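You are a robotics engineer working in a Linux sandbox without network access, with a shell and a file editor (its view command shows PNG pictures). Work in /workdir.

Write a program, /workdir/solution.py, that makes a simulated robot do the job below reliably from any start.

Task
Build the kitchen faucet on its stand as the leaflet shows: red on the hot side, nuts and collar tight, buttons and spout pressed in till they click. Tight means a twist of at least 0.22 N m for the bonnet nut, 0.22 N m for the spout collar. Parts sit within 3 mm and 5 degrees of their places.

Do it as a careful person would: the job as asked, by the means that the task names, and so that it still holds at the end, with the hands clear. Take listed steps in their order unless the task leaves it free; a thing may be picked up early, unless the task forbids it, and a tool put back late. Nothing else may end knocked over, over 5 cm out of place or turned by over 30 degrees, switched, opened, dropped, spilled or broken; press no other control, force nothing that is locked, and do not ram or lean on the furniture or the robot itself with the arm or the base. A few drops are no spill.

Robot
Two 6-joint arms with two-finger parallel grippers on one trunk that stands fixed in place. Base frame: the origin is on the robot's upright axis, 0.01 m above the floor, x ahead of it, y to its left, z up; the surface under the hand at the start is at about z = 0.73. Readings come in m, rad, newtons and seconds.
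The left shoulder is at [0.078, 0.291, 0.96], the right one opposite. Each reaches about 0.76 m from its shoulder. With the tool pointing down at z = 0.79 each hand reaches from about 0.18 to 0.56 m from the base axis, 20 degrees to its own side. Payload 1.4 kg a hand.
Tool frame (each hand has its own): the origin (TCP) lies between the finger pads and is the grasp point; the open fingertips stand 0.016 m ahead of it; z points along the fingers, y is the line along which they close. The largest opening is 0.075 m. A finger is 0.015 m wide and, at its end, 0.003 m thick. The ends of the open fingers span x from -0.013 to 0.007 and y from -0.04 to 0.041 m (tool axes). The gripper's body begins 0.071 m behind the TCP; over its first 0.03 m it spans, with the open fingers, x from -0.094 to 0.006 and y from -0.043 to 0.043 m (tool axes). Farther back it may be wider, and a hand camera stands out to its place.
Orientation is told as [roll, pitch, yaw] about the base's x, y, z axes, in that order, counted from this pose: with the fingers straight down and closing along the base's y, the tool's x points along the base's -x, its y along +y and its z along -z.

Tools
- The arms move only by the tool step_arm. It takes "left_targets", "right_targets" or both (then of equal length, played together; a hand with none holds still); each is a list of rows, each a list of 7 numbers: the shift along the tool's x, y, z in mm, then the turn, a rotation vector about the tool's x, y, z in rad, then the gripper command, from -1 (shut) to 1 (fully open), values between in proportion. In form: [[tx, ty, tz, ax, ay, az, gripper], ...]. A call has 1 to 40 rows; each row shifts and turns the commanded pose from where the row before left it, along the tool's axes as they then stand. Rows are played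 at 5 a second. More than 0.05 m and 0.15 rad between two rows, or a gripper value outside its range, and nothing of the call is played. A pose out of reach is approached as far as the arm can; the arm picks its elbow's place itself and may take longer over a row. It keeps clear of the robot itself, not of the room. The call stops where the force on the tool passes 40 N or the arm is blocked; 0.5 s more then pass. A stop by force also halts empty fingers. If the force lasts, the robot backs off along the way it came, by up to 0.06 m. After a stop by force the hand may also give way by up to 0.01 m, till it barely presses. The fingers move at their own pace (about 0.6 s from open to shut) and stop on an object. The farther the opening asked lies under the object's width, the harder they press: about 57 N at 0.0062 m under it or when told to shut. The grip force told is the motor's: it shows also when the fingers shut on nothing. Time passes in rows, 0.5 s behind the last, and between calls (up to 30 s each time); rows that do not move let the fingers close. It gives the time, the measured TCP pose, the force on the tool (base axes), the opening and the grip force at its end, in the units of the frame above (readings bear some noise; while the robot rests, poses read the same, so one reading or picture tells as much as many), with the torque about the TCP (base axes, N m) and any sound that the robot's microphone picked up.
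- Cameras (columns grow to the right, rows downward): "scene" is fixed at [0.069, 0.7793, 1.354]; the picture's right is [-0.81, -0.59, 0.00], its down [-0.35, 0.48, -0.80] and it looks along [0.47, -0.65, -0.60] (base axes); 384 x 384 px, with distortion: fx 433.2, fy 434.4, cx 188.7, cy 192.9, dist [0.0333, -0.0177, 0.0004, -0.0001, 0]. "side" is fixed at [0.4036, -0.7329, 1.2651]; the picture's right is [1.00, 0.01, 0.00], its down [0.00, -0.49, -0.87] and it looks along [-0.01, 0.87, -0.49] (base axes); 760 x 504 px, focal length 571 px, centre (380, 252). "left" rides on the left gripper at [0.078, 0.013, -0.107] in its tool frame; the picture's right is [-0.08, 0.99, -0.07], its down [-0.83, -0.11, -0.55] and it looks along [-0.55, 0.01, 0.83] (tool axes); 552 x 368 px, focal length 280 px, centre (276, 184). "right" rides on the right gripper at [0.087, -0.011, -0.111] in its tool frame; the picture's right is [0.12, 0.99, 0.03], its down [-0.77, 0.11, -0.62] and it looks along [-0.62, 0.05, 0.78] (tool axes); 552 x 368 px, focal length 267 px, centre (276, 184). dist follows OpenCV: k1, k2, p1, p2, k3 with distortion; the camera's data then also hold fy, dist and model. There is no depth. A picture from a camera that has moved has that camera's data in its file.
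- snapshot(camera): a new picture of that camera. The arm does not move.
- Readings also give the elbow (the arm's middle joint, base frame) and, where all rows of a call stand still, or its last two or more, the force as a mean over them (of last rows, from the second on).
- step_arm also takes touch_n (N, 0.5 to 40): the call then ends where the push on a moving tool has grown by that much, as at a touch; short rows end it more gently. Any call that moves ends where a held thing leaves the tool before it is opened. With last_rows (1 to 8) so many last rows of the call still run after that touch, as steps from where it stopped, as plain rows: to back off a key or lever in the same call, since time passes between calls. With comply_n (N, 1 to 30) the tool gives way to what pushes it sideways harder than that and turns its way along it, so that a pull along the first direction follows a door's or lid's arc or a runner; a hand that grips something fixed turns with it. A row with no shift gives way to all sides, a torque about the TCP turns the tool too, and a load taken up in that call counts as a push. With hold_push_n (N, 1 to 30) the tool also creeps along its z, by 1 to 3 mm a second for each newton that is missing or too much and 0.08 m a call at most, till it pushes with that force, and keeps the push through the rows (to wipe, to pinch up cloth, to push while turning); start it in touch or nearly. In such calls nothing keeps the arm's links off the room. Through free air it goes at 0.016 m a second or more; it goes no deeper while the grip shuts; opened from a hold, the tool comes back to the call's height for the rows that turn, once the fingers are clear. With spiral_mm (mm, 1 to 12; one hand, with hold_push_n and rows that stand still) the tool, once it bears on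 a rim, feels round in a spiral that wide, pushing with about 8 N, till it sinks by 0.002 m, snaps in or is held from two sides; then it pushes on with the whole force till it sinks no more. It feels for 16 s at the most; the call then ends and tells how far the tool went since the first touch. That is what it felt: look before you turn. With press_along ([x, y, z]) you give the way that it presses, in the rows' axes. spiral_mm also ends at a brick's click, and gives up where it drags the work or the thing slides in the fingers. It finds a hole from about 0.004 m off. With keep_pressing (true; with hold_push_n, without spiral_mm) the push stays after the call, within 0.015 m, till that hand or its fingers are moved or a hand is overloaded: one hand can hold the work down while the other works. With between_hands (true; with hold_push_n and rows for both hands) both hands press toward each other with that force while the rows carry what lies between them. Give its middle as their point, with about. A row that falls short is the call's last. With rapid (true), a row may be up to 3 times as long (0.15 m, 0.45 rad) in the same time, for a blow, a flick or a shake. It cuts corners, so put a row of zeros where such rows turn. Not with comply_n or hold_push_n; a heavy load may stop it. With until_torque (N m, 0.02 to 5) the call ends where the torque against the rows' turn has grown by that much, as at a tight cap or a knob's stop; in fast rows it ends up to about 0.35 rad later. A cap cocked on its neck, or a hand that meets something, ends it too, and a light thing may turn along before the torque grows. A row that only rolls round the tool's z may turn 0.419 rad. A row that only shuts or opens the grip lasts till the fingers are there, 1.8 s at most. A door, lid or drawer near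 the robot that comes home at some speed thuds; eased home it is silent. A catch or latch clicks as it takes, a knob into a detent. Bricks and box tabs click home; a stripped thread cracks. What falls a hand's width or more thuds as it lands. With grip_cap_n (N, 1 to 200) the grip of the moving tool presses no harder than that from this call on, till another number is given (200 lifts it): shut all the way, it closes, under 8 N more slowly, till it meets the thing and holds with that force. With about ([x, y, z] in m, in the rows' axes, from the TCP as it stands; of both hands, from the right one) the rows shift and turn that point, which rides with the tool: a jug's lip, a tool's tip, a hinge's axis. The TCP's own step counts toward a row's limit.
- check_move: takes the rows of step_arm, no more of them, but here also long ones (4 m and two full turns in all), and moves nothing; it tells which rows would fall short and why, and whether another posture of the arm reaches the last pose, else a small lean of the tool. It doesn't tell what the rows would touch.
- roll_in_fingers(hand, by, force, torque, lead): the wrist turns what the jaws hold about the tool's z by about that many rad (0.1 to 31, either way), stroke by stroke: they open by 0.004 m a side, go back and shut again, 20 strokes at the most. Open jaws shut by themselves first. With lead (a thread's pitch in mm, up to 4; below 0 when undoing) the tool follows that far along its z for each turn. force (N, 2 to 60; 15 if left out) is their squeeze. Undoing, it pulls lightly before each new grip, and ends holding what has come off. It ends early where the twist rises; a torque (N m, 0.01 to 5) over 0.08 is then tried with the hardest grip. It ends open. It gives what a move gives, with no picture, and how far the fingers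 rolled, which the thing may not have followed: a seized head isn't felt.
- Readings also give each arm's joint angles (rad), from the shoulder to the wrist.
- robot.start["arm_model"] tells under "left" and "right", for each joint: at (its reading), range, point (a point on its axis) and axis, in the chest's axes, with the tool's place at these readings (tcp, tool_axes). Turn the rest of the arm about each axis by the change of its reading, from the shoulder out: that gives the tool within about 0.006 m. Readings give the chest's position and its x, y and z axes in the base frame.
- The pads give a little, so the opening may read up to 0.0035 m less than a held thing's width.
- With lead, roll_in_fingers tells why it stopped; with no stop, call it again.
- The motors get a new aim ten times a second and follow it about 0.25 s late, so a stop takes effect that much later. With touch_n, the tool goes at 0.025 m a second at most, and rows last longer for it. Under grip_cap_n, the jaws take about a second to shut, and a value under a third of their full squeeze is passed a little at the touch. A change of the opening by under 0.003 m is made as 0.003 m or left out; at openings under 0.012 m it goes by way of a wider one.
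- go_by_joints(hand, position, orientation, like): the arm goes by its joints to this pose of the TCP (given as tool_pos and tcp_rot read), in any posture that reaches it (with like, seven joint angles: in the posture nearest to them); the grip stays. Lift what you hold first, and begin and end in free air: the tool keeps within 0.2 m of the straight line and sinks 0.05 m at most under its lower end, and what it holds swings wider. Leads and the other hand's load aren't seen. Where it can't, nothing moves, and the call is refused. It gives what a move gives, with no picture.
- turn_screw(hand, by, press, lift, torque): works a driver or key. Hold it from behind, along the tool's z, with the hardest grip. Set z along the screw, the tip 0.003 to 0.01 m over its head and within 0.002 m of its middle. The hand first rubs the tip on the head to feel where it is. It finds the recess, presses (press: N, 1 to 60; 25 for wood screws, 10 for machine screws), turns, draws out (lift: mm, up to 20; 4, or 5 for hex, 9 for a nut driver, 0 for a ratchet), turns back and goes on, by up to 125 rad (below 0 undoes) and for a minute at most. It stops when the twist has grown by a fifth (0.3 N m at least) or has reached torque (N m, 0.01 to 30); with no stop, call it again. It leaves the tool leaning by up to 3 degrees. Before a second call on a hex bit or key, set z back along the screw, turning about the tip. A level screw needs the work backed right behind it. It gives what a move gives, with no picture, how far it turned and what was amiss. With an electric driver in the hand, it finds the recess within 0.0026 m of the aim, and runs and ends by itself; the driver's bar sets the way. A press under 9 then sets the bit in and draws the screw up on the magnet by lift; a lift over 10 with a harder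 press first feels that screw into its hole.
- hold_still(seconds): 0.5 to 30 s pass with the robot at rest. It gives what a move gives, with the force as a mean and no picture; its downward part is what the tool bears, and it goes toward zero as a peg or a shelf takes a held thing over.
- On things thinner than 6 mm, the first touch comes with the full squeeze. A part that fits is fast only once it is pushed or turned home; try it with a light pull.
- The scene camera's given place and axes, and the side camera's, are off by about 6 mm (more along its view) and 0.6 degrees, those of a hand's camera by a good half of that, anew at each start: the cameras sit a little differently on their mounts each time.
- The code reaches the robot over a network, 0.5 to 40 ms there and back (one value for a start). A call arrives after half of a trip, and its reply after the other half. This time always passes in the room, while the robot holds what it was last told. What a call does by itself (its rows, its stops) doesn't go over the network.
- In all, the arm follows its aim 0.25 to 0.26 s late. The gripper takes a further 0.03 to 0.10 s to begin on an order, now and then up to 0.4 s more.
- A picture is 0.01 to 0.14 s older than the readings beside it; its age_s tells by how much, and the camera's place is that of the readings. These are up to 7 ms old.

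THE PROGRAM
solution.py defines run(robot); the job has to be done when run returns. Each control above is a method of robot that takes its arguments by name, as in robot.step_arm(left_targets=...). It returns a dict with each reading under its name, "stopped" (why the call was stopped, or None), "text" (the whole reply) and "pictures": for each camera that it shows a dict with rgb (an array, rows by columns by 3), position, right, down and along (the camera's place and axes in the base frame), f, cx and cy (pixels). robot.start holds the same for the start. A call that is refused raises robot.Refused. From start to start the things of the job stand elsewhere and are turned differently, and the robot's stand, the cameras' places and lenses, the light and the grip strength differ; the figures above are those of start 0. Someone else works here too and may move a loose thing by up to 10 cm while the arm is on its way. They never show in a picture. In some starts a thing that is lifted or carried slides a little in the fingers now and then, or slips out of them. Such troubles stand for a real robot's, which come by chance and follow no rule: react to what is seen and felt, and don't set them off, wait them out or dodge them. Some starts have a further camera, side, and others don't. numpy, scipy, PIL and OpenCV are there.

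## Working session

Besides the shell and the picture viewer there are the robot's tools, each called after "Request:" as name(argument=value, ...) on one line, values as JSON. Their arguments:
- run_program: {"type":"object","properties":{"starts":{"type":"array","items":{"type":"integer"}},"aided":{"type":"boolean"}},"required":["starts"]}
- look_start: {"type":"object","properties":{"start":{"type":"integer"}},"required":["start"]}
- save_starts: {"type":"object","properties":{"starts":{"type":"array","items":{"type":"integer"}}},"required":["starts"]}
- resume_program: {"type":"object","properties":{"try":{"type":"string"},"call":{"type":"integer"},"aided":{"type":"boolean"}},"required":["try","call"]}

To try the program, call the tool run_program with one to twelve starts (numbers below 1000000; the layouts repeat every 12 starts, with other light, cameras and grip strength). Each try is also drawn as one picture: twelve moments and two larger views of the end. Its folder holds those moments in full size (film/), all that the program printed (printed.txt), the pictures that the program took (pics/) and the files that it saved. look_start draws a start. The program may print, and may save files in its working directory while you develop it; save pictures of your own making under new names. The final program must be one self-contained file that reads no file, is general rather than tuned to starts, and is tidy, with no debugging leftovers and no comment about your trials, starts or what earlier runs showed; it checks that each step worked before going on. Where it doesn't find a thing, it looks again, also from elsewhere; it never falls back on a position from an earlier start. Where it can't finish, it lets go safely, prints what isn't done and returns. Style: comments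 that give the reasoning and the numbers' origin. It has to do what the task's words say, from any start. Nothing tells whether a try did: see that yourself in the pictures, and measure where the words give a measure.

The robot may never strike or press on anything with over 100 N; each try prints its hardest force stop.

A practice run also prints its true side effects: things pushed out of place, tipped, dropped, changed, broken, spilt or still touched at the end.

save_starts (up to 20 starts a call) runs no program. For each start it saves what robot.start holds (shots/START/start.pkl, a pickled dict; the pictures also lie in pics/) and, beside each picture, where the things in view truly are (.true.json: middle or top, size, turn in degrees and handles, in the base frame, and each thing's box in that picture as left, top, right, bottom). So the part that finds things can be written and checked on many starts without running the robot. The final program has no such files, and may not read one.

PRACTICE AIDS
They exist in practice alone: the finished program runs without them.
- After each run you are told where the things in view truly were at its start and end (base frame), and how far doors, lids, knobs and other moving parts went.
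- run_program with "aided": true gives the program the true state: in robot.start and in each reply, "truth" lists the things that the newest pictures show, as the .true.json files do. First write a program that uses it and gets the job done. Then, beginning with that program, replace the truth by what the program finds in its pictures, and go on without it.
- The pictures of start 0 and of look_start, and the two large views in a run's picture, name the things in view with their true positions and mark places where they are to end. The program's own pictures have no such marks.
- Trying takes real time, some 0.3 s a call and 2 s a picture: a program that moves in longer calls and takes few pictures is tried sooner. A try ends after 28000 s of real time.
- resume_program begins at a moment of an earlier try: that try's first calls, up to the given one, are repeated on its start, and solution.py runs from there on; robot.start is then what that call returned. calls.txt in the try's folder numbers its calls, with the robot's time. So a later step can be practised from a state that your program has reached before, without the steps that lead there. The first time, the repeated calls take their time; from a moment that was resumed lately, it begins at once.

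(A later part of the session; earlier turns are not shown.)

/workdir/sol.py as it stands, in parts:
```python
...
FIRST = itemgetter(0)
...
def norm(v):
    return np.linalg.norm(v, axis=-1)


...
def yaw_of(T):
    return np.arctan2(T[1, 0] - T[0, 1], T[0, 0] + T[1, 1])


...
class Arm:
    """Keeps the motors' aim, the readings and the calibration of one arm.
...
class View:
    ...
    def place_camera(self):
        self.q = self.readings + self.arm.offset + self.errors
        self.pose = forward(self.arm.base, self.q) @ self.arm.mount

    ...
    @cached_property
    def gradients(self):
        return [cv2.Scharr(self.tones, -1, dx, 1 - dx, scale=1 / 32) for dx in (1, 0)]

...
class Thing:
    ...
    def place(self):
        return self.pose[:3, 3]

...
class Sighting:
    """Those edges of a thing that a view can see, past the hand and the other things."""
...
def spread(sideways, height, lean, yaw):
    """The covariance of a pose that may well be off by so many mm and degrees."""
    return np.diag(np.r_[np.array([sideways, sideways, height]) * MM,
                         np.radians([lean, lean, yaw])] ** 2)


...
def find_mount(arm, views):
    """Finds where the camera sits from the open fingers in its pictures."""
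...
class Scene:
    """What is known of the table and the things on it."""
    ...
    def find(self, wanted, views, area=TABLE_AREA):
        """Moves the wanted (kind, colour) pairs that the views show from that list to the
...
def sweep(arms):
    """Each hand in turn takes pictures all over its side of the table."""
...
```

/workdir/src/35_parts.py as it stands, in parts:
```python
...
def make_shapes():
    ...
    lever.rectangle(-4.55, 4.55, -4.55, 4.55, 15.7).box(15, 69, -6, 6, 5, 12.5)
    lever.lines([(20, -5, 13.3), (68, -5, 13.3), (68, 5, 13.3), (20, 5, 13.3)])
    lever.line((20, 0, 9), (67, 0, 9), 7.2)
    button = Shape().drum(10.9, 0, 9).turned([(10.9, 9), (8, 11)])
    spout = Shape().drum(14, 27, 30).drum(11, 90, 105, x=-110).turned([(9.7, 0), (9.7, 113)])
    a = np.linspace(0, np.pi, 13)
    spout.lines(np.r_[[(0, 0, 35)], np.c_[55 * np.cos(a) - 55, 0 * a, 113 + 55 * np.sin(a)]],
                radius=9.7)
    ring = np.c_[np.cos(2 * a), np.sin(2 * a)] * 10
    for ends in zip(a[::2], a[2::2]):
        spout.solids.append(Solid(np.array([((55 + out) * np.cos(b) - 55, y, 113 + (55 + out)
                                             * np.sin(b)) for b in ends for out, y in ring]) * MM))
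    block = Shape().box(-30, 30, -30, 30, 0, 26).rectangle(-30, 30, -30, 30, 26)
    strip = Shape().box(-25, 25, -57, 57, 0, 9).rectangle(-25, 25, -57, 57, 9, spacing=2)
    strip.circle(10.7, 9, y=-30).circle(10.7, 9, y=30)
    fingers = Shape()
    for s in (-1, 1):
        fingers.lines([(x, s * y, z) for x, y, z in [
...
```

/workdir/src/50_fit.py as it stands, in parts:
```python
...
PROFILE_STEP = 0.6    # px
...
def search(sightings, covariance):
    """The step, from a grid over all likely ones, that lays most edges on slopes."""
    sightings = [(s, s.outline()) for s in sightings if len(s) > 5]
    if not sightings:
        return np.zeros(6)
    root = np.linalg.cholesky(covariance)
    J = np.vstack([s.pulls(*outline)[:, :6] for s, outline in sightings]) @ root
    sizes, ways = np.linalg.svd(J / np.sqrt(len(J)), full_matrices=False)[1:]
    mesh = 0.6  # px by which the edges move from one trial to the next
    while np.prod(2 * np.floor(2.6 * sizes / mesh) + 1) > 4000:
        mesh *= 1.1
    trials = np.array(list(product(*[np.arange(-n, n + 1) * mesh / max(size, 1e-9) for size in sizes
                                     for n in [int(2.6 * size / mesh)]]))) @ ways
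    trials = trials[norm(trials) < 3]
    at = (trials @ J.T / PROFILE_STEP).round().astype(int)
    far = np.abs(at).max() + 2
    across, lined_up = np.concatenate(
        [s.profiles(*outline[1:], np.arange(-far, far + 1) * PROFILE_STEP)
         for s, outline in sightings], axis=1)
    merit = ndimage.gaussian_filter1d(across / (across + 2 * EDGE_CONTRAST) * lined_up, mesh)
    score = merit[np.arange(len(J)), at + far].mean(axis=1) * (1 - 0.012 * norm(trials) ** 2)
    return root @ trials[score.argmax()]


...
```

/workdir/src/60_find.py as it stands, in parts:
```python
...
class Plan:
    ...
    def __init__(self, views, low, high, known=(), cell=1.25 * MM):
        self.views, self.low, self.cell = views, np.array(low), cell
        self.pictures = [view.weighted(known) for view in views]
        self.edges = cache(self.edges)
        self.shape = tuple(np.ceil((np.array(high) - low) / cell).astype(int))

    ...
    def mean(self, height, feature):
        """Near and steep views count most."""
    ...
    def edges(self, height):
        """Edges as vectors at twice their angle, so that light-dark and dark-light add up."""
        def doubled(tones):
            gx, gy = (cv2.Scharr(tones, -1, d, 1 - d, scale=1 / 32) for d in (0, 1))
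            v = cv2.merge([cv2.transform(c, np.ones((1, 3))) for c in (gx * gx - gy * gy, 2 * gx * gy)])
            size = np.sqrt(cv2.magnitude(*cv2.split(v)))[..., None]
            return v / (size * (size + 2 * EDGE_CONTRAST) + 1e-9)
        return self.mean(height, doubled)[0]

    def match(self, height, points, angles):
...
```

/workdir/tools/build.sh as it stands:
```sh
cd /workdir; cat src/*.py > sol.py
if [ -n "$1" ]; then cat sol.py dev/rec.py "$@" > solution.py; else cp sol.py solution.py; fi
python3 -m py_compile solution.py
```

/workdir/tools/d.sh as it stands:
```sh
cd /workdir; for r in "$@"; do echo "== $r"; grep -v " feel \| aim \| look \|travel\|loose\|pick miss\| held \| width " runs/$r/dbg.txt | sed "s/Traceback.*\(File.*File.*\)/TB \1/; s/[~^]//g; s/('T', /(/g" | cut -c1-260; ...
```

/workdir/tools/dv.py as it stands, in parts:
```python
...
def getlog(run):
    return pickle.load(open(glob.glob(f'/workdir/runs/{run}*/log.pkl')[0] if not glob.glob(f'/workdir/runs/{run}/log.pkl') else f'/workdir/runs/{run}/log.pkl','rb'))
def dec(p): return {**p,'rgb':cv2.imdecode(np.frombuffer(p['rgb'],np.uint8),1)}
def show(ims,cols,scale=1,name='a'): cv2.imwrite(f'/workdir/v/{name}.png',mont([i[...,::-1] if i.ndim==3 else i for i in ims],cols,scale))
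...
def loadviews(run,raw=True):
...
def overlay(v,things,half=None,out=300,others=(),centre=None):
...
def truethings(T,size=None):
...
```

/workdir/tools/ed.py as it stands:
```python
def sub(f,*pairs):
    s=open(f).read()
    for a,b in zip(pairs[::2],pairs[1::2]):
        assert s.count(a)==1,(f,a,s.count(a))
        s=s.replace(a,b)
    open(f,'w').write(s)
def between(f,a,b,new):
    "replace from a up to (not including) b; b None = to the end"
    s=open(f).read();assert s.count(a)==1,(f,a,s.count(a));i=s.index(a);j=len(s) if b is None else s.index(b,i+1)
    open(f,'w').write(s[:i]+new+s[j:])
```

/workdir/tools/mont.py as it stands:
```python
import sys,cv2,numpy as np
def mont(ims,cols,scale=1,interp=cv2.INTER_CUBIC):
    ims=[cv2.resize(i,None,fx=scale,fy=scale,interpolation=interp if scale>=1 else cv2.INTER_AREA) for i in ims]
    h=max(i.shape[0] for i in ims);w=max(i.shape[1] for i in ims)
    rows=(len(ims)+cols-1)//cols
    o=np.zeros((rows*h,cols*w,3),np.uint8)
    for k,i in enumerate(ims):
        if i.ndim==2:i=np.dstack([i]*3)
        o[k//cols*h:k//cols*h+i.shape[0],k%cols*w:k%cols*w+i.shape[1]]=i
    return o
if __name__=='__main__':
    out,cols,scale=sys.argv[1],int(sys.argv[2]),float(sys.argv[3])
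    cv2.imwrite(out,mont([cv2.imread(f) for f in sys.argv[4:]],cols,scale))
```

Request:
run_program(starts=[0,1,2,3,4,5,6,7,8,9,10,11], aided=true)

```text
start 0: the simulator could not run this start; take another

start 1: the program did not end by itself; ended at 153 s after 65 calls; force stops 0; side effects: none; picture: runs/027_start1/film.png
truly, at the start (base frame, m): deck plate middle [0.61, 0.041, 0.752], turned -86.0 degrees; hot cartridge middle [0.429, 0.2, 0.765], turned -2.0 degrees; trim bell middle [0.409, 0.427, 0.751], turned 92.0 degrees; faucet lever middle [0.658, -0.171, 0.742], turned -84.0 degrees; cold cartridge middle [0.384, 0.283, 0.765], turned -174.0 degrees; trim bell middle [0.438, -0.297, 0.751], turned 77.0 degrees; faucet lever middle [0.35, 0.061, 0.742], turned 110.0 degrees; bonnet nut middle [0.697, 0.403, 0.743], turned 101.0 degrees; hot button middle [0.474, 0.266, 0.74], turned 54.0 degrees; bonnet nut middle [0.5, 0.318, 0.743], turned 116.0 degrees; cold button middle [0.447, 0.291, 0.74], turned -150.0 degrees; spout collar middle [0.39, -0.174, 0.747], turned -42.0 degrees; gooseneck spout middle [0.571, -0.304, 0.825], turned 175.0 degrees
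truly, at the end (base frame, m): deck plate middle [0.61, 0.041, 0.752], turned -86.0 degrees; hot cartridge middle [0.429, 0.2, 0.765], turned -2.0 degrees; trim bell middle [0.409, 0.427, 0.751], turned 92.0 degrees; faucet lever middle [0.658, -0.171, 0.742], turned -84.0 degrees; cold cartridge middle [0.384, 0.283, 0.765], turned -174.0 degrees; trim bell middle [0.438, -0.297, 0.751], turned 77.0 degrees; faucet lever middle [0.35, 0.061, 0.742], turned 110.0 degrees; bonnet nut middle [0.697, 0.403, 0.743], turned 101.0 degrees; hot button middle [0.474, 0.266, 0.74], turned 54.0 degrees; bonnet nut middle [0.5, 0.318, 0.743], turned 116.0 degrees; cold button middle [0.447, 0.291, 0.74], turned -150.0 degrees; spout collar middle [0.39, -0.174, 0.747], turned -42.0 degrees; gooseneck spout middle [0.571, -0.304, 0.825], turned 175.0 degrees

start 2: the simulator could not run this start; take another

start 3: the program ran to its end; ended at 490 s after 126 calls; force stops 0; side effects: none; picture: runs/027_start3/film.png
truly, at the start (base frame, m): deck plate middle [0.531, 0.289, 0.752], turned -90.0 degrees; hot cartridge middle [0.607, 0.372, 0.765], turned 170.0 degrees; trim bell middle [0.672, 0.034, 0.751], turned 127.0 degrees; faucet lever middle [0.314, 0.079, 0.742], turned -91.0 degrees; cold cartridge middle [0.431, 0.639, 0.765], turned 96.0 degrees; trim bell middle [0.441, -0.047, 0.751], turned 40.0 degrees; faucet lever middle [0.415, 0.039, 0.742], turned 138.0 degrees; bonnet nut middle [0.343, 0.565, 0.743], turned 118.0 degrees; hot button middle [0.369, 0.495, 0.74], turned -111.0 degrees; bonnet nut middle [0.286, 0.497, 0.743], turned 91.0 degrees; cold button middle [0.461, 0.381, 0.74], turned 54.0 degrees;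 spout collar middle [0.513, 0.659, 0.747], turned -130.0 degrees; gooseneck spout middle [0.581, -0.045, 0.826], turned -170.0 degrees
truly, at the end (base frame, m): deck plate middle [0.531, 0.289, 0.752], turned -90.0 degrees; hot cartridge middle [0.607, 0.372, 0.765], turned 170.0 degrees; trim bell middle [0.672, 0.034, 0.751], turned 127.0 degrees; faucet lever middle [0.314, 0.079, 0.742], turned -91.0 degrees; cold cartridge middle [0.431, 0.639, 0.765], turned 96.0 degrees; trim bell middle [0.441, -0.047, 0.751], turned 40.0 degrees; faucet lever middle [0.415, 0.039, 0.742], turned 138.0 degrees; bonnet nut middle [0.343, 0.565, 0.743], turned 118.0 degrees; hot button middle [0.369, 0.495, 0.74], turned -111.0 degrees; bonnet nut middle [0.286, 0.497, 0.743], turned 91.0 degrees; cold button middle [0.461, 0.381, 0.74], turned 54.0 degrees; spout collar middle [0.513, 0.659, 0.747], turned -130.0 degrees; gooseneck spout middle [0.602, -0.045, 0.826], turned 169.0 degrees; leaflet middle [0.741, 0.386, 0.867], turned -81.0 degrees

start 4: the simulator could not run this start; take another

start 5: the program did not end by itself; ended at 151 s after 65 calls; force stops 0; side effects: none; picture: runs/027_start5/film.png
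truly, at the start (base frame, m): deck plate middle [0.585, 0.202, 0.748], turned -88.0 degrees; hot cartridge middle [0.334, 0.574, 0.76], turned -163.0 degrees; trim bell middle [0.348, 0.175, 0.746], turned 37.0 degrees; faucet lever middle [0.428, -0.22, 0.738], turned -53.0 degrees; cold cartridge middle [0.398, 0.418, 0.76], turned 41.0 degrees; trim bell middle [0.206, 0.402, 0.746], turned 113.0 degrees; faucet lever middle [0.62, 0.006, 0.738], turned -154.0 degrees; bonnet nut middle [0.267, 0.275, 0.739], turned 157.0 degrees; hot button middle [0.301, 0.469, 0.736], turned 69.0 degrees; bonnet nut middle [0.569, 0.621, 0.739], turned -117.0 degrees; cold button middle [0.574, 0.392, 0.736], turned 157.0 degrees; spout collar middle [0.374, -0.045, 0.743], turned 125.0 degrees; gooseneck spout middle [0.614, -0.142, 0.819], turned -172.0 degrees
truly, at the end (base frame, m): deck plate middle [0.585, 0.202, 0.748], turned -88.0 degrees; hot cartridge middle [0.334, 0.574, 0.76], turned -163.0 degrees; trim bell middle [0.348, 0.175, 0.746], turned 37.0 degrees; faucet lever middle [0.428, -0.22, 0.738], turned -53.0 degrees; cold cartridge middle [0.398, 0.418, 0.76], turned 41.0 degrees; trim bell middle [0.206, 0.402, 0.746], turned 113.0 degrees; faucet lever middle [0.62, 0.006, 0.738], turned -154.0 degrees; bonnet nut middle [0.267, 0.275, 0.739], turned 157.0 degrees; hot button middle [0.301, 0.469, 0.736], turned 69.0 degrees; bonnet nut middle [0.569, 0.621, 0.739], turned -117.0 degrees; cold button middle [0.574, 0.392, 0.736], turned 157.0 degrees; spout collar middle [0.374, -0.045, 0.743], turned 125.0 degrees; gooseneck spout middle [0.614, -0.142, 0.819], turned -172.0 degrees

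start 6: the program ran to its end; ended at 371 s after 109 calls; force stops 0; side effects: none; picture: runs/027_start6/film.png
truly, at the start (base frame, m): deck plate middle [0.603, 0.185, 0.75], turned -83.0 degrees; hot cartridge middle [0.498, 0.54, 0.761], turned -74.0 degrees; trim bell middle [0.593, -0.006, 0.748], turned -61.0 degrees; faucet lever middle [0.527, -0.088, 0.74], turned 110.0 degrees; cold cartridge middle [0.353, 0.611, 0.761], turned 47.0 degrees; trim bell middle [0.409, 0.004, 0.748], turned 49.0 degrees; faucet lever middle [0.447, -0.288, 0.74], turned -91.0 degrees; bonnet nut middle [0.506, 0.349, 0.741], turned 167.0 degrees; hot button middle [0.554, 0.126, 0.738], turned 56.0 degrees; bonnet nut middle [0.355, 0.338, 0.741], turned 152.0 degrees; cold button middle [0.277, 0.36, 0.738], turned -150.0 degrees; spout collar middle [0.627, 0.562, 0.745], turned -63.0 degrees; gooseneck spout middle [0.573, -0.187, 0.818], turned 176.0 degrees
truly, at the end (base frame, m): deck plate middle [0.603, 0.185, 0.75], turned -83.0 degrees; hot cartridge middle [0.498, 0.54, 0.761], turned -74.0 degrees; trim bell middle [0.593, -0.006, 0.748], turned -61.0 degrees; faucet lever middle [0.527, -0.088, 0.74], turned 110.0 degrees; cold cartridge middle [0.353, 0.611, 0.761], turned 47.0 degrees; trim bell middle [0.409, 0.004, 0.748], turned 49.0 degrees; faucet lever middle [0.447, -0.288, 0.74], turned -91.0 degrees; bonnet nut middle [0.506, 0.349, 0.741], turned 167.0 degrees; hot button middle [0.554, 0.126, 0.738], turned 56.0 degrees; bonnet nut middle [0.355, 0.338, 0.741], turned 152.0 degrees; cold button middle [0.277, 0.36, 0.738], turned -150.0 degrees; spout collar middle [0.627, 0.562, 0.745], turned -63.0 degrees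; gooseneck spout middle [0.573, -0.187, 0.818], turned 176.0 degrees
("the stand is not to be seen")
<run_path>.Trouble: the stand is not to be seen

start 7: the simulator could not run this start; take another

start 8: the program ran to its end; ended at 419 s after 118 calls; force stops 0; side effects: none; picture: runs/027_start8/film.png
truly, at the start (base frame, m): deck plate middle [0.418, 0.55, 0.762], turned -60.0 degrees; hot cartridge middle [0.098, 0.682, 0.774], turned -141.0 degrees; trim bell middle [0.497, 0.3, 0.76], turned 97.0 degrees; faucet lever middle [0.556, 0.408, 0.752], turned 160.0 degrees; cold cartridge middle [0.155, 0.626, 0.774], turned -124.0 degrees; trim bell middle [0.757, 0.3, 0.76], turned 14.0 degrees; faucet lever middle [0.305, 0.164, 0.752], turned 13.0 degrees; bonnet nut middle [0.311, 0.699, 0.753], turned -118.0 degrees; hot button middle [0.188, 0.464, 0.75], turned 114.0 degrees; cold button middle [0.229, 0.833, 0.75], turned 116.0 degrees; spout collar middle [0.024, 0.731, 0.757], turned -98.0 degrees; gooseneck spout middle [0.651, 0.297, 0.832], turned -136.0 degrees
truly, at the end (base frame, m): deck plate middle [0.418, 0.55, 0.762], turned -60.0 degrees; hot cartridge middle [0.098, 0.682, 0.774], turned -141.0 degrees; trim bell middle [0.497, 0.3, 0.76], turned 97.0 degrees; faucet lever middle [0.556, 0.408, 0.752], turned 160.0 degrees; cold cartridge middle [0.155, 0.626, 0.774], turned -124.0 degrees; trim bell middle [0.757, 0.3, 0.76], turned 14.0 degrees; faucet lever middle [0.305, 0.164, 0.752], turned 13.0 degrees; bonnet nut middle [0.311, 0.699, 0.753], turned -118.0 degrees; hot button middle [0.188, 0.464, 0.75], turned 114.0 degrees; cold button middle [0.229, 0.833, 0.75], turned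 116.0 degrees; spout collar middle [0.024, 0.731, 0.757], turned -98.0 degrees; gooseneck spout middle [0.699, 0.312, 0.831], turned 168.0 degrees; leaflet middle [0.657, 0.624, 0.885], turned -35.0 degrees

start 9: the simulator could not run this start; take another

start 10: the simulator could not run this start; take another

start 11: the simulator could not run this start; take another
```

```bash
cd /workdir; free -m; ls runs | tail -13; for s in 1 5; do ls runs/027_start$s; cat runs/027_start$s/printed.txt | tail -3; tail -3 runs/027_start$s/dbg.txt; done; tools/d.sh 027_start3 027_start6 027_start8; df -h /workdir /tmp | cat; cat /sys/fs/cgroup/memory.max /sys/fs/cgroup/memory.peak /sys/fs/cgroup/memory.events 2>/dev/null
```

```text
               total        used        free      shared  buff/cache   available
Mem:            3984         352        3586          13         266        3632
Swap:              0           0           0
026_start0
027_start0
027_start1
027_start10
027_start11
027_start2
027_start3
027_start4
027_start5
027_start6
027_start7
027_start8
027_start9
calls.txt
dbg.txt
film
film.png
pics
printed.txt
solution.py
65 found strip 1.45 [619.9 292.2 747.4]
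65 found plate 1.26 [612.6 42.1 756.9]
65 found block 1.36 [571.4 -357.9 745.9]
calls.txt
dbg.txt
film
film.png
pics
printed.txt
solution.py
65 found strip 1.33 [528.1 454.8 741.9]
65 found plate 1.25 [589.6 205.4 752.4]
65 found block 1.21 [628.3 -190.8 741.2]
== 027_start3
65 found stand 1.47 [403.3 293.3 745.6]
65 found strip 1.44 [471.2 540.3 749. ]
65 found plate 1.19 [529.5 287.5 759.1]
65 SEARCH [('block', None)] [591.2 -102. ]
74 found red button 1.70 [367.3 492.9 744.4]
74 found nut 1.51 [341.1 561.7 743.9]
74 found nut 1.40 [284.8 494.8 743.5]
74 found blue button 1.44 [458.9 378.6 743.7]
74 found collar 1.59 [510.2 654.8 744. ]
74 found lever 1.32 [311.7 104.4 743.9]
74 found blue cartridge 1.51 [428.6 635.1 744.7]
74 found red cartridge 1.50 [604.9 369.1 744.3]
74 found lever 1.22 [431.9 21.3 743.7]
74 SEARCH [('bell', None), ('bell', None), ('spout', None)] [589.8 -99.9]
84 found bell 1.03 [672.4 31. 746.6]
84 SEARCH [('bell', None), ('spout', None)] [443. -45.9]
90 found bell 1.05 [441.6 -46.6 747. ]
90 SEARCH [('spout', None)] [540. 380.]
98 SEARCH [('spout', None)] [200. -300.]
105 SEARCH [('spout', None)] [360. 400.]
112 SEARCH [('spout', None)] [480. 520.]
119 SEARCH [('spout', None)] [540. 280.]
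126 labels {(-1, -1): array([5., 8.]), (-1, 1): array([23., 11.]), (1, -1): array([1., 1.]), (1, 1): array([1., 1.])}
126 STATE {'n': 0, 'hot': 1}
126 SURVEY 14 1 0.996 1
126 real s 1030
== 027_start6
65 SEARCH [('stand', None)] [200. 380.]
71 SEARCH [('stand', None)] [740. 400.]
79 SEARCH [('stand', None)] [340. 940.]
87 SEARCH [('stand', None)] [720. 500.]
95 SEARCH [('stand', None)] [488. 293.3]
102 SEARCH [('stand', None)] [220. 980.]
109 TB File "solution.py", line 2039, in main S=survey([Arm(robot,'left'),Arm(robot,'right')]);h=S.hot_side();keep(S,n=0,hot=h);dbg('SURVEY',len(S.things),h,round(S.size,3),len(S.tall_things)) File "solution.py", line 1970, in survey raise Trouble("the stand i
109 real s 904
== 027_start8
65 found stand 1.61 [305.8 479.2 749.5]
65 found plate 1.23 [413.6 547.8 771.5]
65 SEARCH [('strip', None), ('block', None)] [685.8 257.1]
71 found strip 1.32 [225.4 719. 760.7]
71 found nut 1.52 [305.5 694.2 753.6]
71 found blue button 1.49 [224.2 827.9 753.3]
71 found red button 1.38 [182.3 462.5 753.2]
71 found bell 1.69 [488.4 299.6 755.6]
71 found lever 1.57 [273.7 159.4 756.6]
71 found red cartridge 1.67 [94.7 677.7 755.4]
71 found collar 1.36 [20.8 726.6 754.6]
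71 found blue cartridge 1.57 [150.4 621.9 755.5]
71 found lever 1.18 [571.9 396.9 753.6]
71 SEARCH [('nut', None), ('bell', None), ('spout', None)] [683.5 257.1]
77 SEARCH [('nut', None), ('bell', None), ('spout', None)] [753.6 296. ]
84 SEARCH [('nut', None), ('bell', None), ('spout', None)] [220. -300.]
91 SEARCH [('nut', None), ('bell', None), ('spout', None)] [200. 400.]
98 SEARCH [('nut', None), ('bell', None), ('spout', None)] [200. 740.]
104 SEARCH [('nut', None), ('bell', None), ('spout', None)] [480. 460.]
111 SEARCH [('nut', None), ('bell', None), ('spout', None)] [360. 380.]
118 labels {(-1, -1): array([4., 9.]), (-1, 1): array([16., 10.]), (1, -1): array([1., 1.]), (1, 1): array([1., 1.])}
118 STATE {'n': 0, 'hot': 1}
118 SURVEY 12 1 0.957 1
118 real s 1038
Filesystem      Size  Used Avail Use% Mounted on
/dev/vda        252G  4.4G   77G   6% /
/dev/vda        252G  4.4G   77G   6% /
```

```bash
cd /workdir; dmesg 2>/dev/null | grep -i "killed process" | tail -3; cat >> tools/dv.py <<'E'
class Replay:
    "gives the logged replies in order"
    class Refused(Exception):pass
    def __init__(s,L): s.L=L;s.i=0;s.start=L[0][2]
    def __getattr__(s,n):
        def f(**kw):
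            s.i+=1;m,_,r,_=s.L[s.i];assert m==n,(s.i,m,n)
            return {**r,'pictures':{c:dec(p) for c,p in r['pictures'].items()}}
        return f
def swept(run):
    L=getlog(run);R=Replay(L);arms=[Arm(R,h) for h in('left','right')];return L,arms,sweep(arms)
def alltruth(L,upto=66):
    T={}
    for e in L[:upto]:
        for t in e[2].get('truth') or []:
            if not any(k[0]==t['name'] and norm(np.array(k[1:])-t['centre'][:2])<.01 for k in T):T[(t['name'],*t['centre'][:2])]=t
    return truethings(list(T.values()))
import resource
def mem(): return resource.getrusage(0).ru_maxrss//1024
E
cat > /tmp/a.py <<'E'
from dv import *
import time;t0=time.time()
run=sys.argv[1];L,arms,V=swept(run);print(mem())
S=Scene(arms,V);print('mem',mem(),time.time()-t0,'table',S.table*1000,[a.errors*1000 for a in arms]);pickle.dump((S.table,),open('/tmp/x.pkl','wb'))
T=alltruth(L);print('true table',min(t.place[2] for t in T),T[0].size)
_fit=sol.fit;tried=[]
def f2(th,views,*a):
    m=_fit(th,views,*a);print(' ',th,round(m,2),th.place*1000,round(np.degrees(yaw_of(th.pose))));tried.append((m,th,views));return m
sol.fit=f2
S.find([('stand',None),('plate',None),('block',None),('spout',None)],V);print(mem(),time.time()-t0)
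ims=[]
for k in sys.argv[2:]:
    m,th,vs=max([t for t in tried if t[1].kind==k],key=FIRST);ims+=([overlay(v,[th]) for v in vs]*4)[:4]
show(ims,4,name=run)
E
./py /tmp/a.py 027_start6 stand > /tmp/o1 & ./py /tmp/a.py 027_start3 block spout; wait; cat /tmp/o1
```

```text
210
mem 340 8.438379526138306 table 743.9061753142013 [array([  0.1,  -0.3, -14. ,   8.4,   4.4,  -4.8,  -1.1,  -3.6,  -2.5,  -0.8,   0.6]), array([ -1.1, -15.2, -12.7,  39.6, -13.2,  -4.2,  -0.3,   3.6,   2.5,   0.8,  -0.6])]
true table 0.734 1.0019120458891013
  stand 0.48 [403.3 293.3 745.6] 10
  stand 0.35 [385.6 393.4 745.5] 10
  plate 0.52 [529.1 288.5 757.2] 0
  plate 0.4 [528.4 188.7 758.4] 0
  block 0.46 [528.9 391.8 743.5] 0
  block 0.46 [591.  -99.4 745. ] 10
  block 0.41 [528.7 376.5 743.8] 0
  spout 0.24 [525.9 390.6 743.1] -89
  spout 0.42 [592.3 -99.3 744.3] -83
  spout 0.14 [527.7 378.4 744.1] 155
  found stand 1.47 [403.3 293.3 745.6]
  found spout 1.07 [592.3 -99.3 744.3]
665 15.353847742080688
203
mem 337 8.055247068405151 table 737.6795966283603 [array([  3.8,  12.4,  -9.1,  -1.5,   3.9, -78.3,  -0.7,   4.2,   1.3,   1.6,   1.1]), array([ -3.2,   5.2, -23. , 103.5, -10.8, -13. ,  -2.1,  -4.2,  -1.3,  -1.6,  -1.1])]
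true table 0.733 0.9369024856596557
  stand 0.24 [483.4 196.5 736.4] -4
  stand 0.21 [488.2 289.9 736.4] -3
  plate 0.38 [601.3 194.9 746.7] 7
  plate 0.19 [492.1 192.4 750.9] -3
  block 0.54 [ 556.5 -243.7  739.7] 85
  block 0.3 [586.1 288.2 737.1] 6
  block 0.37 [791.  -26.2 738.2] 11
  spout 0.36 [ 556.  -243.2  737.4] -95
  spout 0.17 [586.5 289.3 735.9] 99
  spout 0.16 [789.6 -25.9 737.2] -39
  found block 1.08 [ 556.5 -243.7  739.7]
649 14.681476831436157
```

View /workdir/v/027_start3.png

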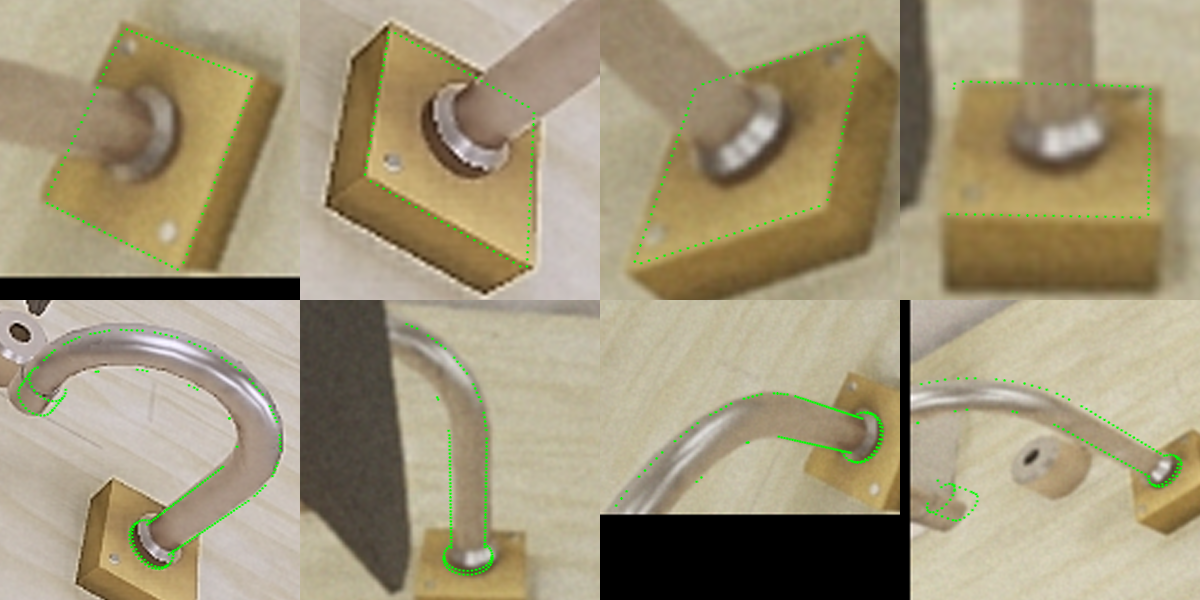

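```bash
cd /workdir && cat > /tmp/e.py <<'E'
from ed import *
sub('src/35_parts.py','''    ring = np.c_[np.cos(2 * a), np.sin(2 * a)] * 10
    for ends in zip(a[::2], a[2::2]):''','''    ring = np.c_[np.cos(2 * a), np.sin(2 * a)] * 9.7
    for ends in zip(a, a[1:]):''')
sub('src/50_fit.py','''    at = (trials @ J.T / PROFILE_STEP).round().astype(int)
''','''    some = np.arange(0, len(J), 1 + len(J) // 700)
    at = (trials @ J[some].T / PROFILE_STEP).round().astype(int)
''','merit[np.arange(len(J)), at + far]','merit[some, at + far]')
sub('src/60_find.py','''        self.edges = cache(self.edges)
''','''        self.edge_maps = {}
''','''        return self.mean(height, doubled)[0]
''','''
        if height not in self.edge_maps:
            self.edge_maps[height] = self.mean(height, doubled)[0]
        return self.edge_maps[height]
''')
E
PYTHONPATH=tools python3 /tmp/e.py; tools/build.sh
cat > dev/m7.py <<'E'
def main(robot): sweep([Arm(robot,'left'),Arm(robot,'right')])
E
tools/build.sh dev/m7.py
```

```text
(no output)
```

Request:
run_program(starts=[13,14,16,17,19,20,22,23], aided=true)

```text
start 13: the program ran to its end; ended at 152 s after 65 calls; force stops 0; side effects: none; picture: runs/028_start13/film.png
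truly, at the start (base frame, m): deck plate middle [0.61, 0.042, 0.752], turned -86.0 degrees; hot cartridge middle [0.429, 0.201, 0.765], turned -2.0 degrees; trim bell middle [0.409, 0.427, 0.751], turned 92.0 degrees; faucet lever middle [0.658, -0.171, 0.742], turned -84.0 degrees; cold cartridge middle [0.384, 0.284, 0.765], turned -174.0 degrees; trim bell middle [0.438, -0.297, 0.751], turned 77.0 degrees; faucet lever middle [0.35, 0.061, 0.742], turned 110.0 degrees; bonnet nut middle [0.697, 0.403, 0.743], turned 101.0 degrees; hot button middle [0.474, 0.266, 0.74], turned 54.0 degrees; bonnet nut middle [0.5, 0.319, 0.743], turned 116.0 degrees; cold button middle [0.447, 0.291, 0.74], turned -150.0 degrees; spout collar middle [0.39, -0.174, 0.747], turned -42.0 degrees; gooseneck spout middle [0.571, -0.304, 0.825], turned 175.0 degrees
truly, at the end (base frame, m): deck plate middle [0.61, 0.042, 0.752], turned -86.0 degrees; hot cartridge middle [0.429, 0.201, 0.765], turned -2.0 degrees; trim bell middle [0.409, 0.427, 0.751], turned 92.0 degrees; faucet lever middle [0.658, -0.171, 0.742], turned -84.0 degrees; cold cartridge middle [0.384, 0.284, 0.765], turned -174.0 degrees; trim bell middle [0.438, -0.297, 0.751], turned 77.0 degrees; faucet lever middle [0.35, 0.061, 0.742], turned 110.0 degrees; bonnet nut middle [0.697, 0.403, 0.743], turned 101.0 degrees; hot button middle [0.474, 0.266, 0.74], turned 54.0 degrees; bonnet nut middle [0.5, 0.319, 0.743], turned 116.0 degrees; cold button middle [0.447, 0.291, 0.74], turned -150.0 degrees; spout collar middle [0.39, -0.174, 0.747], turned -42.0 degrees; gooseneck spout middle [0.571, -0.304, 0.825], turned 175.0 degrees

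start 14: the program ran to its end; ended at 152 s after 65 calls; force stops 0; side effects: none; picture: runs/028_start14/film.png
truly, at the start (base frame, m): deck plate middle [0.565, 0.183, 0.757], turned -97.0 degrees; hot cartridge middle [0.387, 0.553, 0.768], turned 133.0 degrees; trim bell middle [0.497, -0.162, 0.755], turned -3.0 degrees; faucet lever middle [0.333, 0.168, 0.747], turned -34.0 degrees; cold cartridge middle [0.475, 0.51, 0.768], turned -83.0 degrees; trim bell middle [0.464, -0.018, 0.755], turned -14.0 degrees; faucet lever middle [0.723, -0.144, 0.747], turned -44.0 degrees; bonnet nut middle [0.227, 0.193, 0.748], turned 27.0 degrees; hot button middle [0.5, 0.36, 0.745], turned 147.0 degrees; bonnet nut middle [0.405, 0.403, 0.748], turned -30.0 degrees; cold button middle [0.581, 0.462, 0.745], turned -129.0 degrees; spout collar middle [0.304, 0.454, 0.752], turned 69.0 degrees; gooseneck spout middle [0.594, -0.168, 0.826], turned -175.0 degrees
truly, at the end (base frame, m): deck plate middle [0.565, 0.183, 0.757], turned -97.0 degrees; hot cartridge middle [0.387, 0.553, 0.768], turned 133.0 degrees; trim bell middle [0.497, -0.162, 0.755], turned -3.0 degrees; faucet lever middle [0.333, 0.168, 0.747], turned -34.0 degrees; cold cartridge middle [0.475, 0.51, 0.768], turned -83.0 degrees; trim bell middle [0.464, -0.018, 0.755], turned -14.0 degrees; faucet lever middle [0.723, -0.144, 0.747], turned -44.0 degrees; bonnet nut middle [0.227, 0.193, 0.748], turned 27.0 degrees; hot button middle [0.5, 0.36, 0.745], turned 147.0 degrees; bonnet nut middle [0.405, 0.403, 0.748], turned -30.0 degrees; cold button middle [0.581, 0.462, 0.745], turned -129.0 degrees; spout collar middle [0.304, 0.454, 0.752], turned 69.0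 degrees; gooseneck spout middle [0.594, -0.168, 0.826], turned -175.0 degrees

start 16: the program ran to its end; ended at 152 s after 65 calls; force stops 0; side effects: none; picture: runs/028_start16/film.png
truly, at the start (base frame, m): deck plate middle [0.623, 0.098, 0.75], turned -107.0 degrees; hot cartridge middle [0.253, 0.221, 0.762], turned 6.0 degrees; trim bell middle [0.364, 0.141, 0.748], turned -31.0 degrees; faucet lever middle [0.294, 0.017, 0.74], turned 177.0 degrees; cold cartridge middle [0.562, 0.261, 0.762], turned 89.0 degrees; trim bell middle [0.444, 0.501, 0.748], turned -165.0 degrees; faucet lever middle [0.498, -0.174, 0.74], turned -60.0 degrees; bonnet nut middle [0.621, 0.46, 0.741], turned -140.0 degrees; hot button middle [0.37, 0.202, 0.738], turned -95.0 degrees; bonnet nut middle [0.447, 0.35, 0.741], turned -83.0 degrees; cold button middle [0.48, 0.312, 0.738], turned -136.0 degrees; spout collar middle [0.431, -0.313, 0.745], turned -71.0 degrees; gooseneck spout middle [0.56, -0.291, 0.822], turned 173.0 degrees
truly, at the end (base frame, m): deck plate middle [0.623, 0.098, 0.75], turned -107.0 degrees; hot cartridge middle [0.253, 0.221, 0.762], turned 6.0 degrees; trim bell middle [0.364, 0.141, 0.748], turned -31.0 degrees; faucet lever middle [0.294, 0.017, 0.74], turned 177.0 degrees; cold cartridge middle [0.562, 0.261, 0.762], turned 89.0 degrees; trim bell middle [0.444, 0.501, 0.748], turned -165.0 degrees; faucet lever middle [0.498, -0.174, 0.74], turned -60.0 degrees; bonnet nut middle [0.621, 0.46, 0.741], turned -140.0 degrees; hot button middle [0.37, 0.202, 0.738], turned -95.0 degrees; bonnet nut middle [0.447, 0.35, 0.741], turned -83.0 degrees; cold button middle [0.48, 0.312, 0.738], turned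 -136.0 degrees; spout collar middle [0.431, -0.313, 0.745], turned -71.0 degrees; gooseneck spout middle [0.56, -0.291, 0.822], turned 173.0 degrees

start 17: the program ran to its end; ended at 153 s after 65 calls; force stops 0; side effects: none; picture: runs/028_start17/film.png
truly, at the start (base frame, m): deck plate middle [0.585, 0.202, 0.748], turned -88.0 degrees; hot cartridge middle [0.334, 0.574, 0.76], turned -163.0 degrees; trim bell middle [0.348, 0.175, 0.746], turned 37.0 degrees; faucet lever middle [0.428, -0.22, 0.738], turned -53.0 degrees; cold cartridge middle [0.398, 0.418, 0.76], turned 41.0 degrees; trim bell middle [0.206, 0.402, 0.746], turned 113.0 degrees; faucet lever middle [0.62, 0.006, 0.738], turned -154.0 degrees; bonnet nut middle [0.267, 0.275, 0.739], turned 157.0 degrees; hot button middle [0.301, 0.469, 0.736], turned 69.0 degrees; bonnet nut middle [0.569, 0.621, 0.739], turned -117.0 degrees; cold button middle [0.574, 0.392, 0.736], turned 157.0 degrees; spout collar middle [0.374, -0.045, 0.743], turned 125.0 degrees; gooseneck spout middle [0.614, -0.142, 0.819], turned -172.0 degrees
truly, at the end (base frame, m): deck plate middle [0.585, 0.202, 0.748], turned -88.0 degrees; hot cartridge middle [0.334, 0.574, 0.76], turned -163.0 degrees; trim bell middle [0.348, 0.175, 0.746], turned 37.0 degrees; faucet lever middle [0.428, -0.22, 0.738], turned -53.0 degrees; cold cartridge middle [0.398, 0.418, 0.76], turned 41.0 degrees; trim bell middle [0.206, 0.402, 0.746], turned 113.0 degrees; faucet lever middle [0.62, 0.006, 0.738], turned -154.0 degrees; bonnet nut middle [0.267, 0.275, 0.739], turned 157.0 degrees; hot button middle [0.301, 0.469, 0.736], turned 69.0 degrees; bonnet nut middle [0.569, 0.621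, 0.739], turned -117.0 degrees; cold button middle [0.574, 0.392, 0.736], turned 157.0 degrees; spout collar middle [0.374, -0.045, 0.743], turned 125.0 degrees; gooseneck spout middle [0.614, -0.142, 0.819], turned -172.0 degrees

start 19: the program ran to its end; ended at 152 s after 65 calls; force stops 0; side effects: none; picture: runs/028_start19/film.png
truly, at the start (base frame, m): deck plate middle [0.642, 0.163, 0.748], turned -106.0 degrees; hot cartridge middle [0.305, 0.312, 0.761], turned 32.0 degrees; trim bell middle [0.403, -0.267, 0.747], turned -63.0 degrees; faucet lever middle [0.484, -0.065, 0.738], turned -160.0 degrees; cold cartridge middle [0.417, 0.324, 0.761], turned -42.0 degrees; trim bell middle [0.713, -0.057, 0.747], turned -67.0 degrees; faucet lever middle [0.427, 0.136, 0.738], turned -99.0 degrees; bonnet nut middle [0.507, 0.425, 0.739], turned 148.0 degrees; hot button middle [0.537, 0.506, 0.736], turned 69.0 degrees; bonnet nut middle [0.408, 0.391, 0.739], turned -39.0 degrees; cold button middle [0.677, 0.365, 0.736], turned 146.0 degrees; spout collar middle [0.362, 0.2, 0.743], turned 5.0 degrees; gooseneck spout middle [0.603, -0.183, 0.821], turned 176.0 degrees
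truly, at the end (base frame, m): deck plate middle [0.642, 0.163, 0.748], turned -106.0 degrees; hot cartridge middle [0.305, 0.312, 0.761], turned 32.0 degrees; trim bell middle [0.403, -0.267, 0.747], turned -63.0 degrees; faucet lever middle [0.484, -0.065, 0.738], turned -160.0 degrees; cold cartridge middle [0.417, 0.324, 0.761], turned -42.0 degrees; trim bell middle [0.713, -0.057, 0.747], turned -67.0 degrees; faucet lever middle [0.427, 0.136, 0.738], turned -99.0 degrees; bonnet nut middle [0.507, 0.425, 0.739], turned 148.0 degrees; hot button middle [0.537, 0.506, 0.736], turned 69.0 degrees; bonnet nut middle [0.408, 0.391, 0.739], turned -39.0 degrees; cold button middle [0.677, 0.365, 0.736], turned 146.0 degrees; spout collar middle [0.362, 0.2, 0.743], turned 5.0 degrees; gooseneck spout middle [0.603, -0.183, 0.821], turned 176.0 degrees

start 20: the program ran to its end; ended at 151 s after 65 calls; force stops 0; side effects: none; picture: runs/028_start20/film.png
truly, at the start (base frame, m): deck plate middle [0.418, 0.55, 0.762], turned -60.0 degrees; hot cartridge middle [0.098, 0.682, 0.774], turned -141.0 degrees; trim bell middle [0.497, 0.3, 0.76], turned 97.0 degrees; faucet lever middle [0.556, 0.408, 0.752], turned 160.0 degrees; cold cartridge middle [0.155, 0.626, 0.774], turned -124.0 degrees; trim bell middle [0.757, 0.3, 0.76], turned 14.0 degrees; faucet lever middle [0.305, 0.164, 0.752], turned 13.0 degrees; bonnet nut middle [0.311, 0.699, 0.753], turned -118.0 degrees; hot button middle [0.188, 0.464, 0.75], turned 114.0 degrees; bonnet nut middle [-0.012, 0.5, 0.753], turned -169.0 degrees; cold button middle [0.229, 0.833, 0.75], turned 116.0 degrees; spout collar middle [0.024, 0.731, 0.757], turned -98.0 degrees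; gooseneck spout middle [0.651, 0.297, 0.832], turned -136.0 degrees; leaflet middle [0.657, 0.624, 0.885], turned -35.0 degrees
truly, at the end (base frame, m): deck plate middle [0.418, 0.55, 0.762], turned -60.0 degrees; hot cartridge middle [0.098, 0.682, 0.774], turned -141.0 degrees; trim bell middle [0.497, 0.3, 0.76], turned 97.0 degrees; faucet lever middle [0.556, 0.408, 0.752], turned 160.0 degrees; cold cartridge middle [0.155, 0.626, 0.774], turned -124.0 degrees; trim bell middle [0.757, 0.3, 0.76], turned 14.0 degrees; faucet lever middle [0.305, 0.164, 0.752], turned 13.0 degrees; bonnet nut middle [0.311, 0.699, 0.753], turned -118.0 degrees; hot button middle [0.188, 0.464, 0.75], turned 114.0 degrees; bonnet nut middle [-0.012, 0.5, 0.753], turned -169.0 degrees; cold button middle [0.229, 0.833, 0.75], turned 116.0 degrees; spout collar middle [0.024, 0.731, 0.757], turned -98.0 degrees; gooseneck spout middle [0.651, 0.297, 0.832], turned -136.0 degrees

start 22: the program ran to its end; ended at 151 s after 65 calls; force stops 0; side effects: none; picture: runs/028_start22/film.png
truly, at the start (base frame, m): deck plate middle [0.626, 0.062, 0.75], turned -87.0 degrees; hot cartridge middle [0.388, 0.062, 0.761], turned 49.0 degrees; trim bell middle [0.466, -0.175, 0.748], turned -134.0 degrees; faucet lever middle [0.337, -0.09, 0.74], turned 119.0 degrees; cold cartridge middle [0.613, 0.445, 0.761], turned 157.0 degrees; trim bell middle [0.568, -0.417, 0.748], turned 80.0 degrees; faucet lever middle [0.322, -0.231, 0.74], turned -171.0 degrees; bonnet nut middle [0.521, 0.344, 0.741], turned -127.0 degrees; hot button middle [0.574, 0.145, 0.737], turned 8.0 degrees; bonnet nut middle [0.714, 0.395, 0.741], turned -109.0 degrees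; cold button middle [0.364, 0.206, 0.737], turned 79.0 degrees; spout collar middle [0.508, 0.492, 0.744], turned -73.0 degrees; gooseneck spout middle [0.518, -0.299, 0.819], turned 167.0 degrees
truly, at the end (base frame, m): deck plate middle [0.626, 0.062, 0.75], turned -87.0 degrees; hot cartridge middle [0.388, 0.062, 0.761], turned 49.0 degrees; trim bell middle [0.466, -0.175, 0.748], turned -134.0 degrees; faucet lever middle [0.337, -0.09, 0.74], turned 119.0 degrees; cold cartridge middle [0.613, 0.445, 0.761], turned 157.0 degrees; trim bell middle [0.568, -0.417, 0.748], turned 80.0 degrees; faucet lever middle [0.322, -0.231, 0.74], turned -171.0 degrees; bonnet nut middle [0.521, 0.344, 0.741], turned -127.0 degrees; hot button middle [0.574, 0.145, 0.737], turned 8.0 degrees; bonnet nut middle [0.714, 0.395, 0.741], turned -109.0 degrees; cold button middle [0.364, 0.206, 0.737], turned 79.0 degrees; spout collar middle [0.508, 0.492, 0.744], turned -73.0 degrees; gooseneck spout middle [0.518, -0.299, 0.819], turned 167.0 degrees

start 23: the program ran to its end; ended at 151 s after 65 calls; force stops 0; side effects: none; picture: runs/028_start23/film.png
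truly, at the start (base frame, m): deck plate middle [0.593, 0.295, 0.751], turned -97.0 degrees; hot cartridge middle [0.532, 0.381, 0.763], turned -81.0 degrees; trim bell middle [0.356, -0.093, 0.75], turned -153.0 degrees; faucet lever middle [0.356, -0.002, 0.741], turned -149.0 degrees; cold cartridge middle [0.304, 0.286, 0.763], turned -144.0 degrees; trim bell middle [0.481, -0.211, 0.75], turned -178.0 degrees; faucet lever middle [0.605, 0.091, 0.741], turned -147.0 degrees; bonnet nut middle [0.467, 0.632, 0.742], turned 49.0 degrees; hot button middle [0.354, 0.387, 0.739], turned 9.0 degrees; bonnet nut middle [0.483, 0.546, 0.742], turned 44.0 degrees; cold button middle [0.635, 0.53, 0.739], turned 125.0 degrees; spout collar middle [0.431, 0.487, 0.746], turned -3.0 degrees; gooseneck spout middle [0.61, -0.094, 0.822], turned -176.0 degrees
truly, at the end (base frame, m): deck plate middle [0.593, 0.295, 0.751], turned -97.0 degrees; hot cartridge middle [0.532, 0.381, 0.763], turned -81.0 degrees; trim bell middle [0.356, -0.093, 0.75], turned -153.0 degrees; faucet lever middle [0.356, -0.002, 0.741], turned -149.0 degrees; cold cartridge middle [0.304, 0.286, 0.763], turned -144.0 degrees; trim bell middle [0.481, -0.211, 0.75], turned -178.0 degrees; faucet lever middle [0.605, 0.091, 0.741], turned -147.0 degrees; bonnet nut middle [0.467, 0.632, 0.742], turned 49.0 degrees; hot button middle [0.354, 0.387, 0.739], turned 9.0 degrees; bonnet nut middle [0.483, 0.546, 0.742], turned 44.0 degrees; cold button middle [0.635, 0.53, 0.739], turned 125.0 degrees; spout collar middle [0.431, 0.487, 0.746], turned -3.0 degrees; gooseneck spout middle [0.61, -0.094, 0.822], turned -176.0 degrees
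```

```bash
cd /workdir && cat > tools/all.sh <<'E'
# tools/all.sh script.py : for all logged sweeps, two at a time
cd /workdir; export OMP_NUM_THREADS=1 OPENBLAS_NUM_THREADS=1
(ls runs | grep "^008_\|^028_"; echo 027_start3; echo 027_start6; echo 027_start8; cat more_sweeps.txt 2>/dev/null) | xargs -P2 -n1 ./py "$@"
E
chmod +x tools/all.sh; cat > /tmp/a.py <<'E'
from dv import *
cv2.setNumThreads(1)
run=sys.argv[1];L,arms,V=swept(run) if run>'02' else loadviews(run)
if run<'02':
    V=V[:30]
    for a in arms:find_mount(a,[v for v in V if v.arm is a][:3])
    for v in V:v.place_camera()
S=Scene(arms,V);T=alltruth(L,200 if run<'02' else 66)
for a in arms:a.robot=None
for v in V:
    for k in('tones','gradients'):vars(v).pop(k,None)
pickle.dump((S,T),open(f'/tmp/c_{run}.pkl','wb'))
sol.dbg=lambda*a:0
_fit=sol.fit;tried=[]
def f2(th,views,*a):
    m=_fit(th,views,*a);n=[len(Sighting(th,v))+1 for v in views]
    m2=np.average([_fit(th.at(th.pose),[v],spread(2,3,.3,.3)) for v in views],weights=n) if views else 0
    tried.append(f'{m:.2f}/{m2:.2f}');return m
sol.fit=f2
S.find([('stand',None)],V);print(run,round(T[0].size,2),tried,mem())
E
time tools/all.sh /tmp/a.py
```

```text
008_start1 1.0 ['0.47/0.64', '0.39/0.47'] 421
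008_start0 1.0 ['0.42/0.61', '0.35/0.42'] 409
008_start10 0.96 ['0.53/0.67', '0.43/0.47'] 414
008_start11 0.97 ['0.62/0.64', '0.45/0.45'] 410
008_start2 0.94 ['0.40/0.49', '0.32/0.42'] 414
008_start3 1.0 ['0.48/0.64', '0.34/0.41'] 424
008_start4 0.98 ['0.55/0.65', '0.46/0.49'] 419
008_start5 0.98 ['0.66/0.68', '0.42/0.44'] 415
008_start6 0.94 ['0.37/0.57', '0.30/0.39'] 412
008_start7 1.0 ['0.50/0.68', '0.41/0.50'] 414
008_start8 0.96 ['0.59/0.67', '0.44/0.46'] 412
008_start9 0.94 ['0.45/0.66', '0.34/0.43'] 423
028_start13 1.0 ['0.44/0.64', '0.36/0.45'] 410
028_start14 0.94 ['0.43/0.63', '0.37/0.44'] 401
028_start16 0.98 ['0.48/0.61', '0.40/0.44'] 425
028_start17 0.98 ['0.64/0.67', '0.44/0.46'] 412
028_start19 1.0 ['0.42/0.64', '0.37/0.46'] 408
028_start20 0.96 ['0.49/0.54', '0.38/0.40'] 414
028_start22 0.96 ['0.52/0.68', '0.42/0.48'] 419
028_start23 0.97 ['0.63/0.67', '0.45/0.47'] 416
027_start3 1.0 ['0.49/0.66', '0.35/0.41'] 415
027_start6 0.94 ['0.24/0.40', '0.21/0.31'] 414
027_start8 0.96 ['0.53/0.67', '0.39/0.47'] 419
real	2m6.896s
user	3m57.316s
sys	0m8.193s
```

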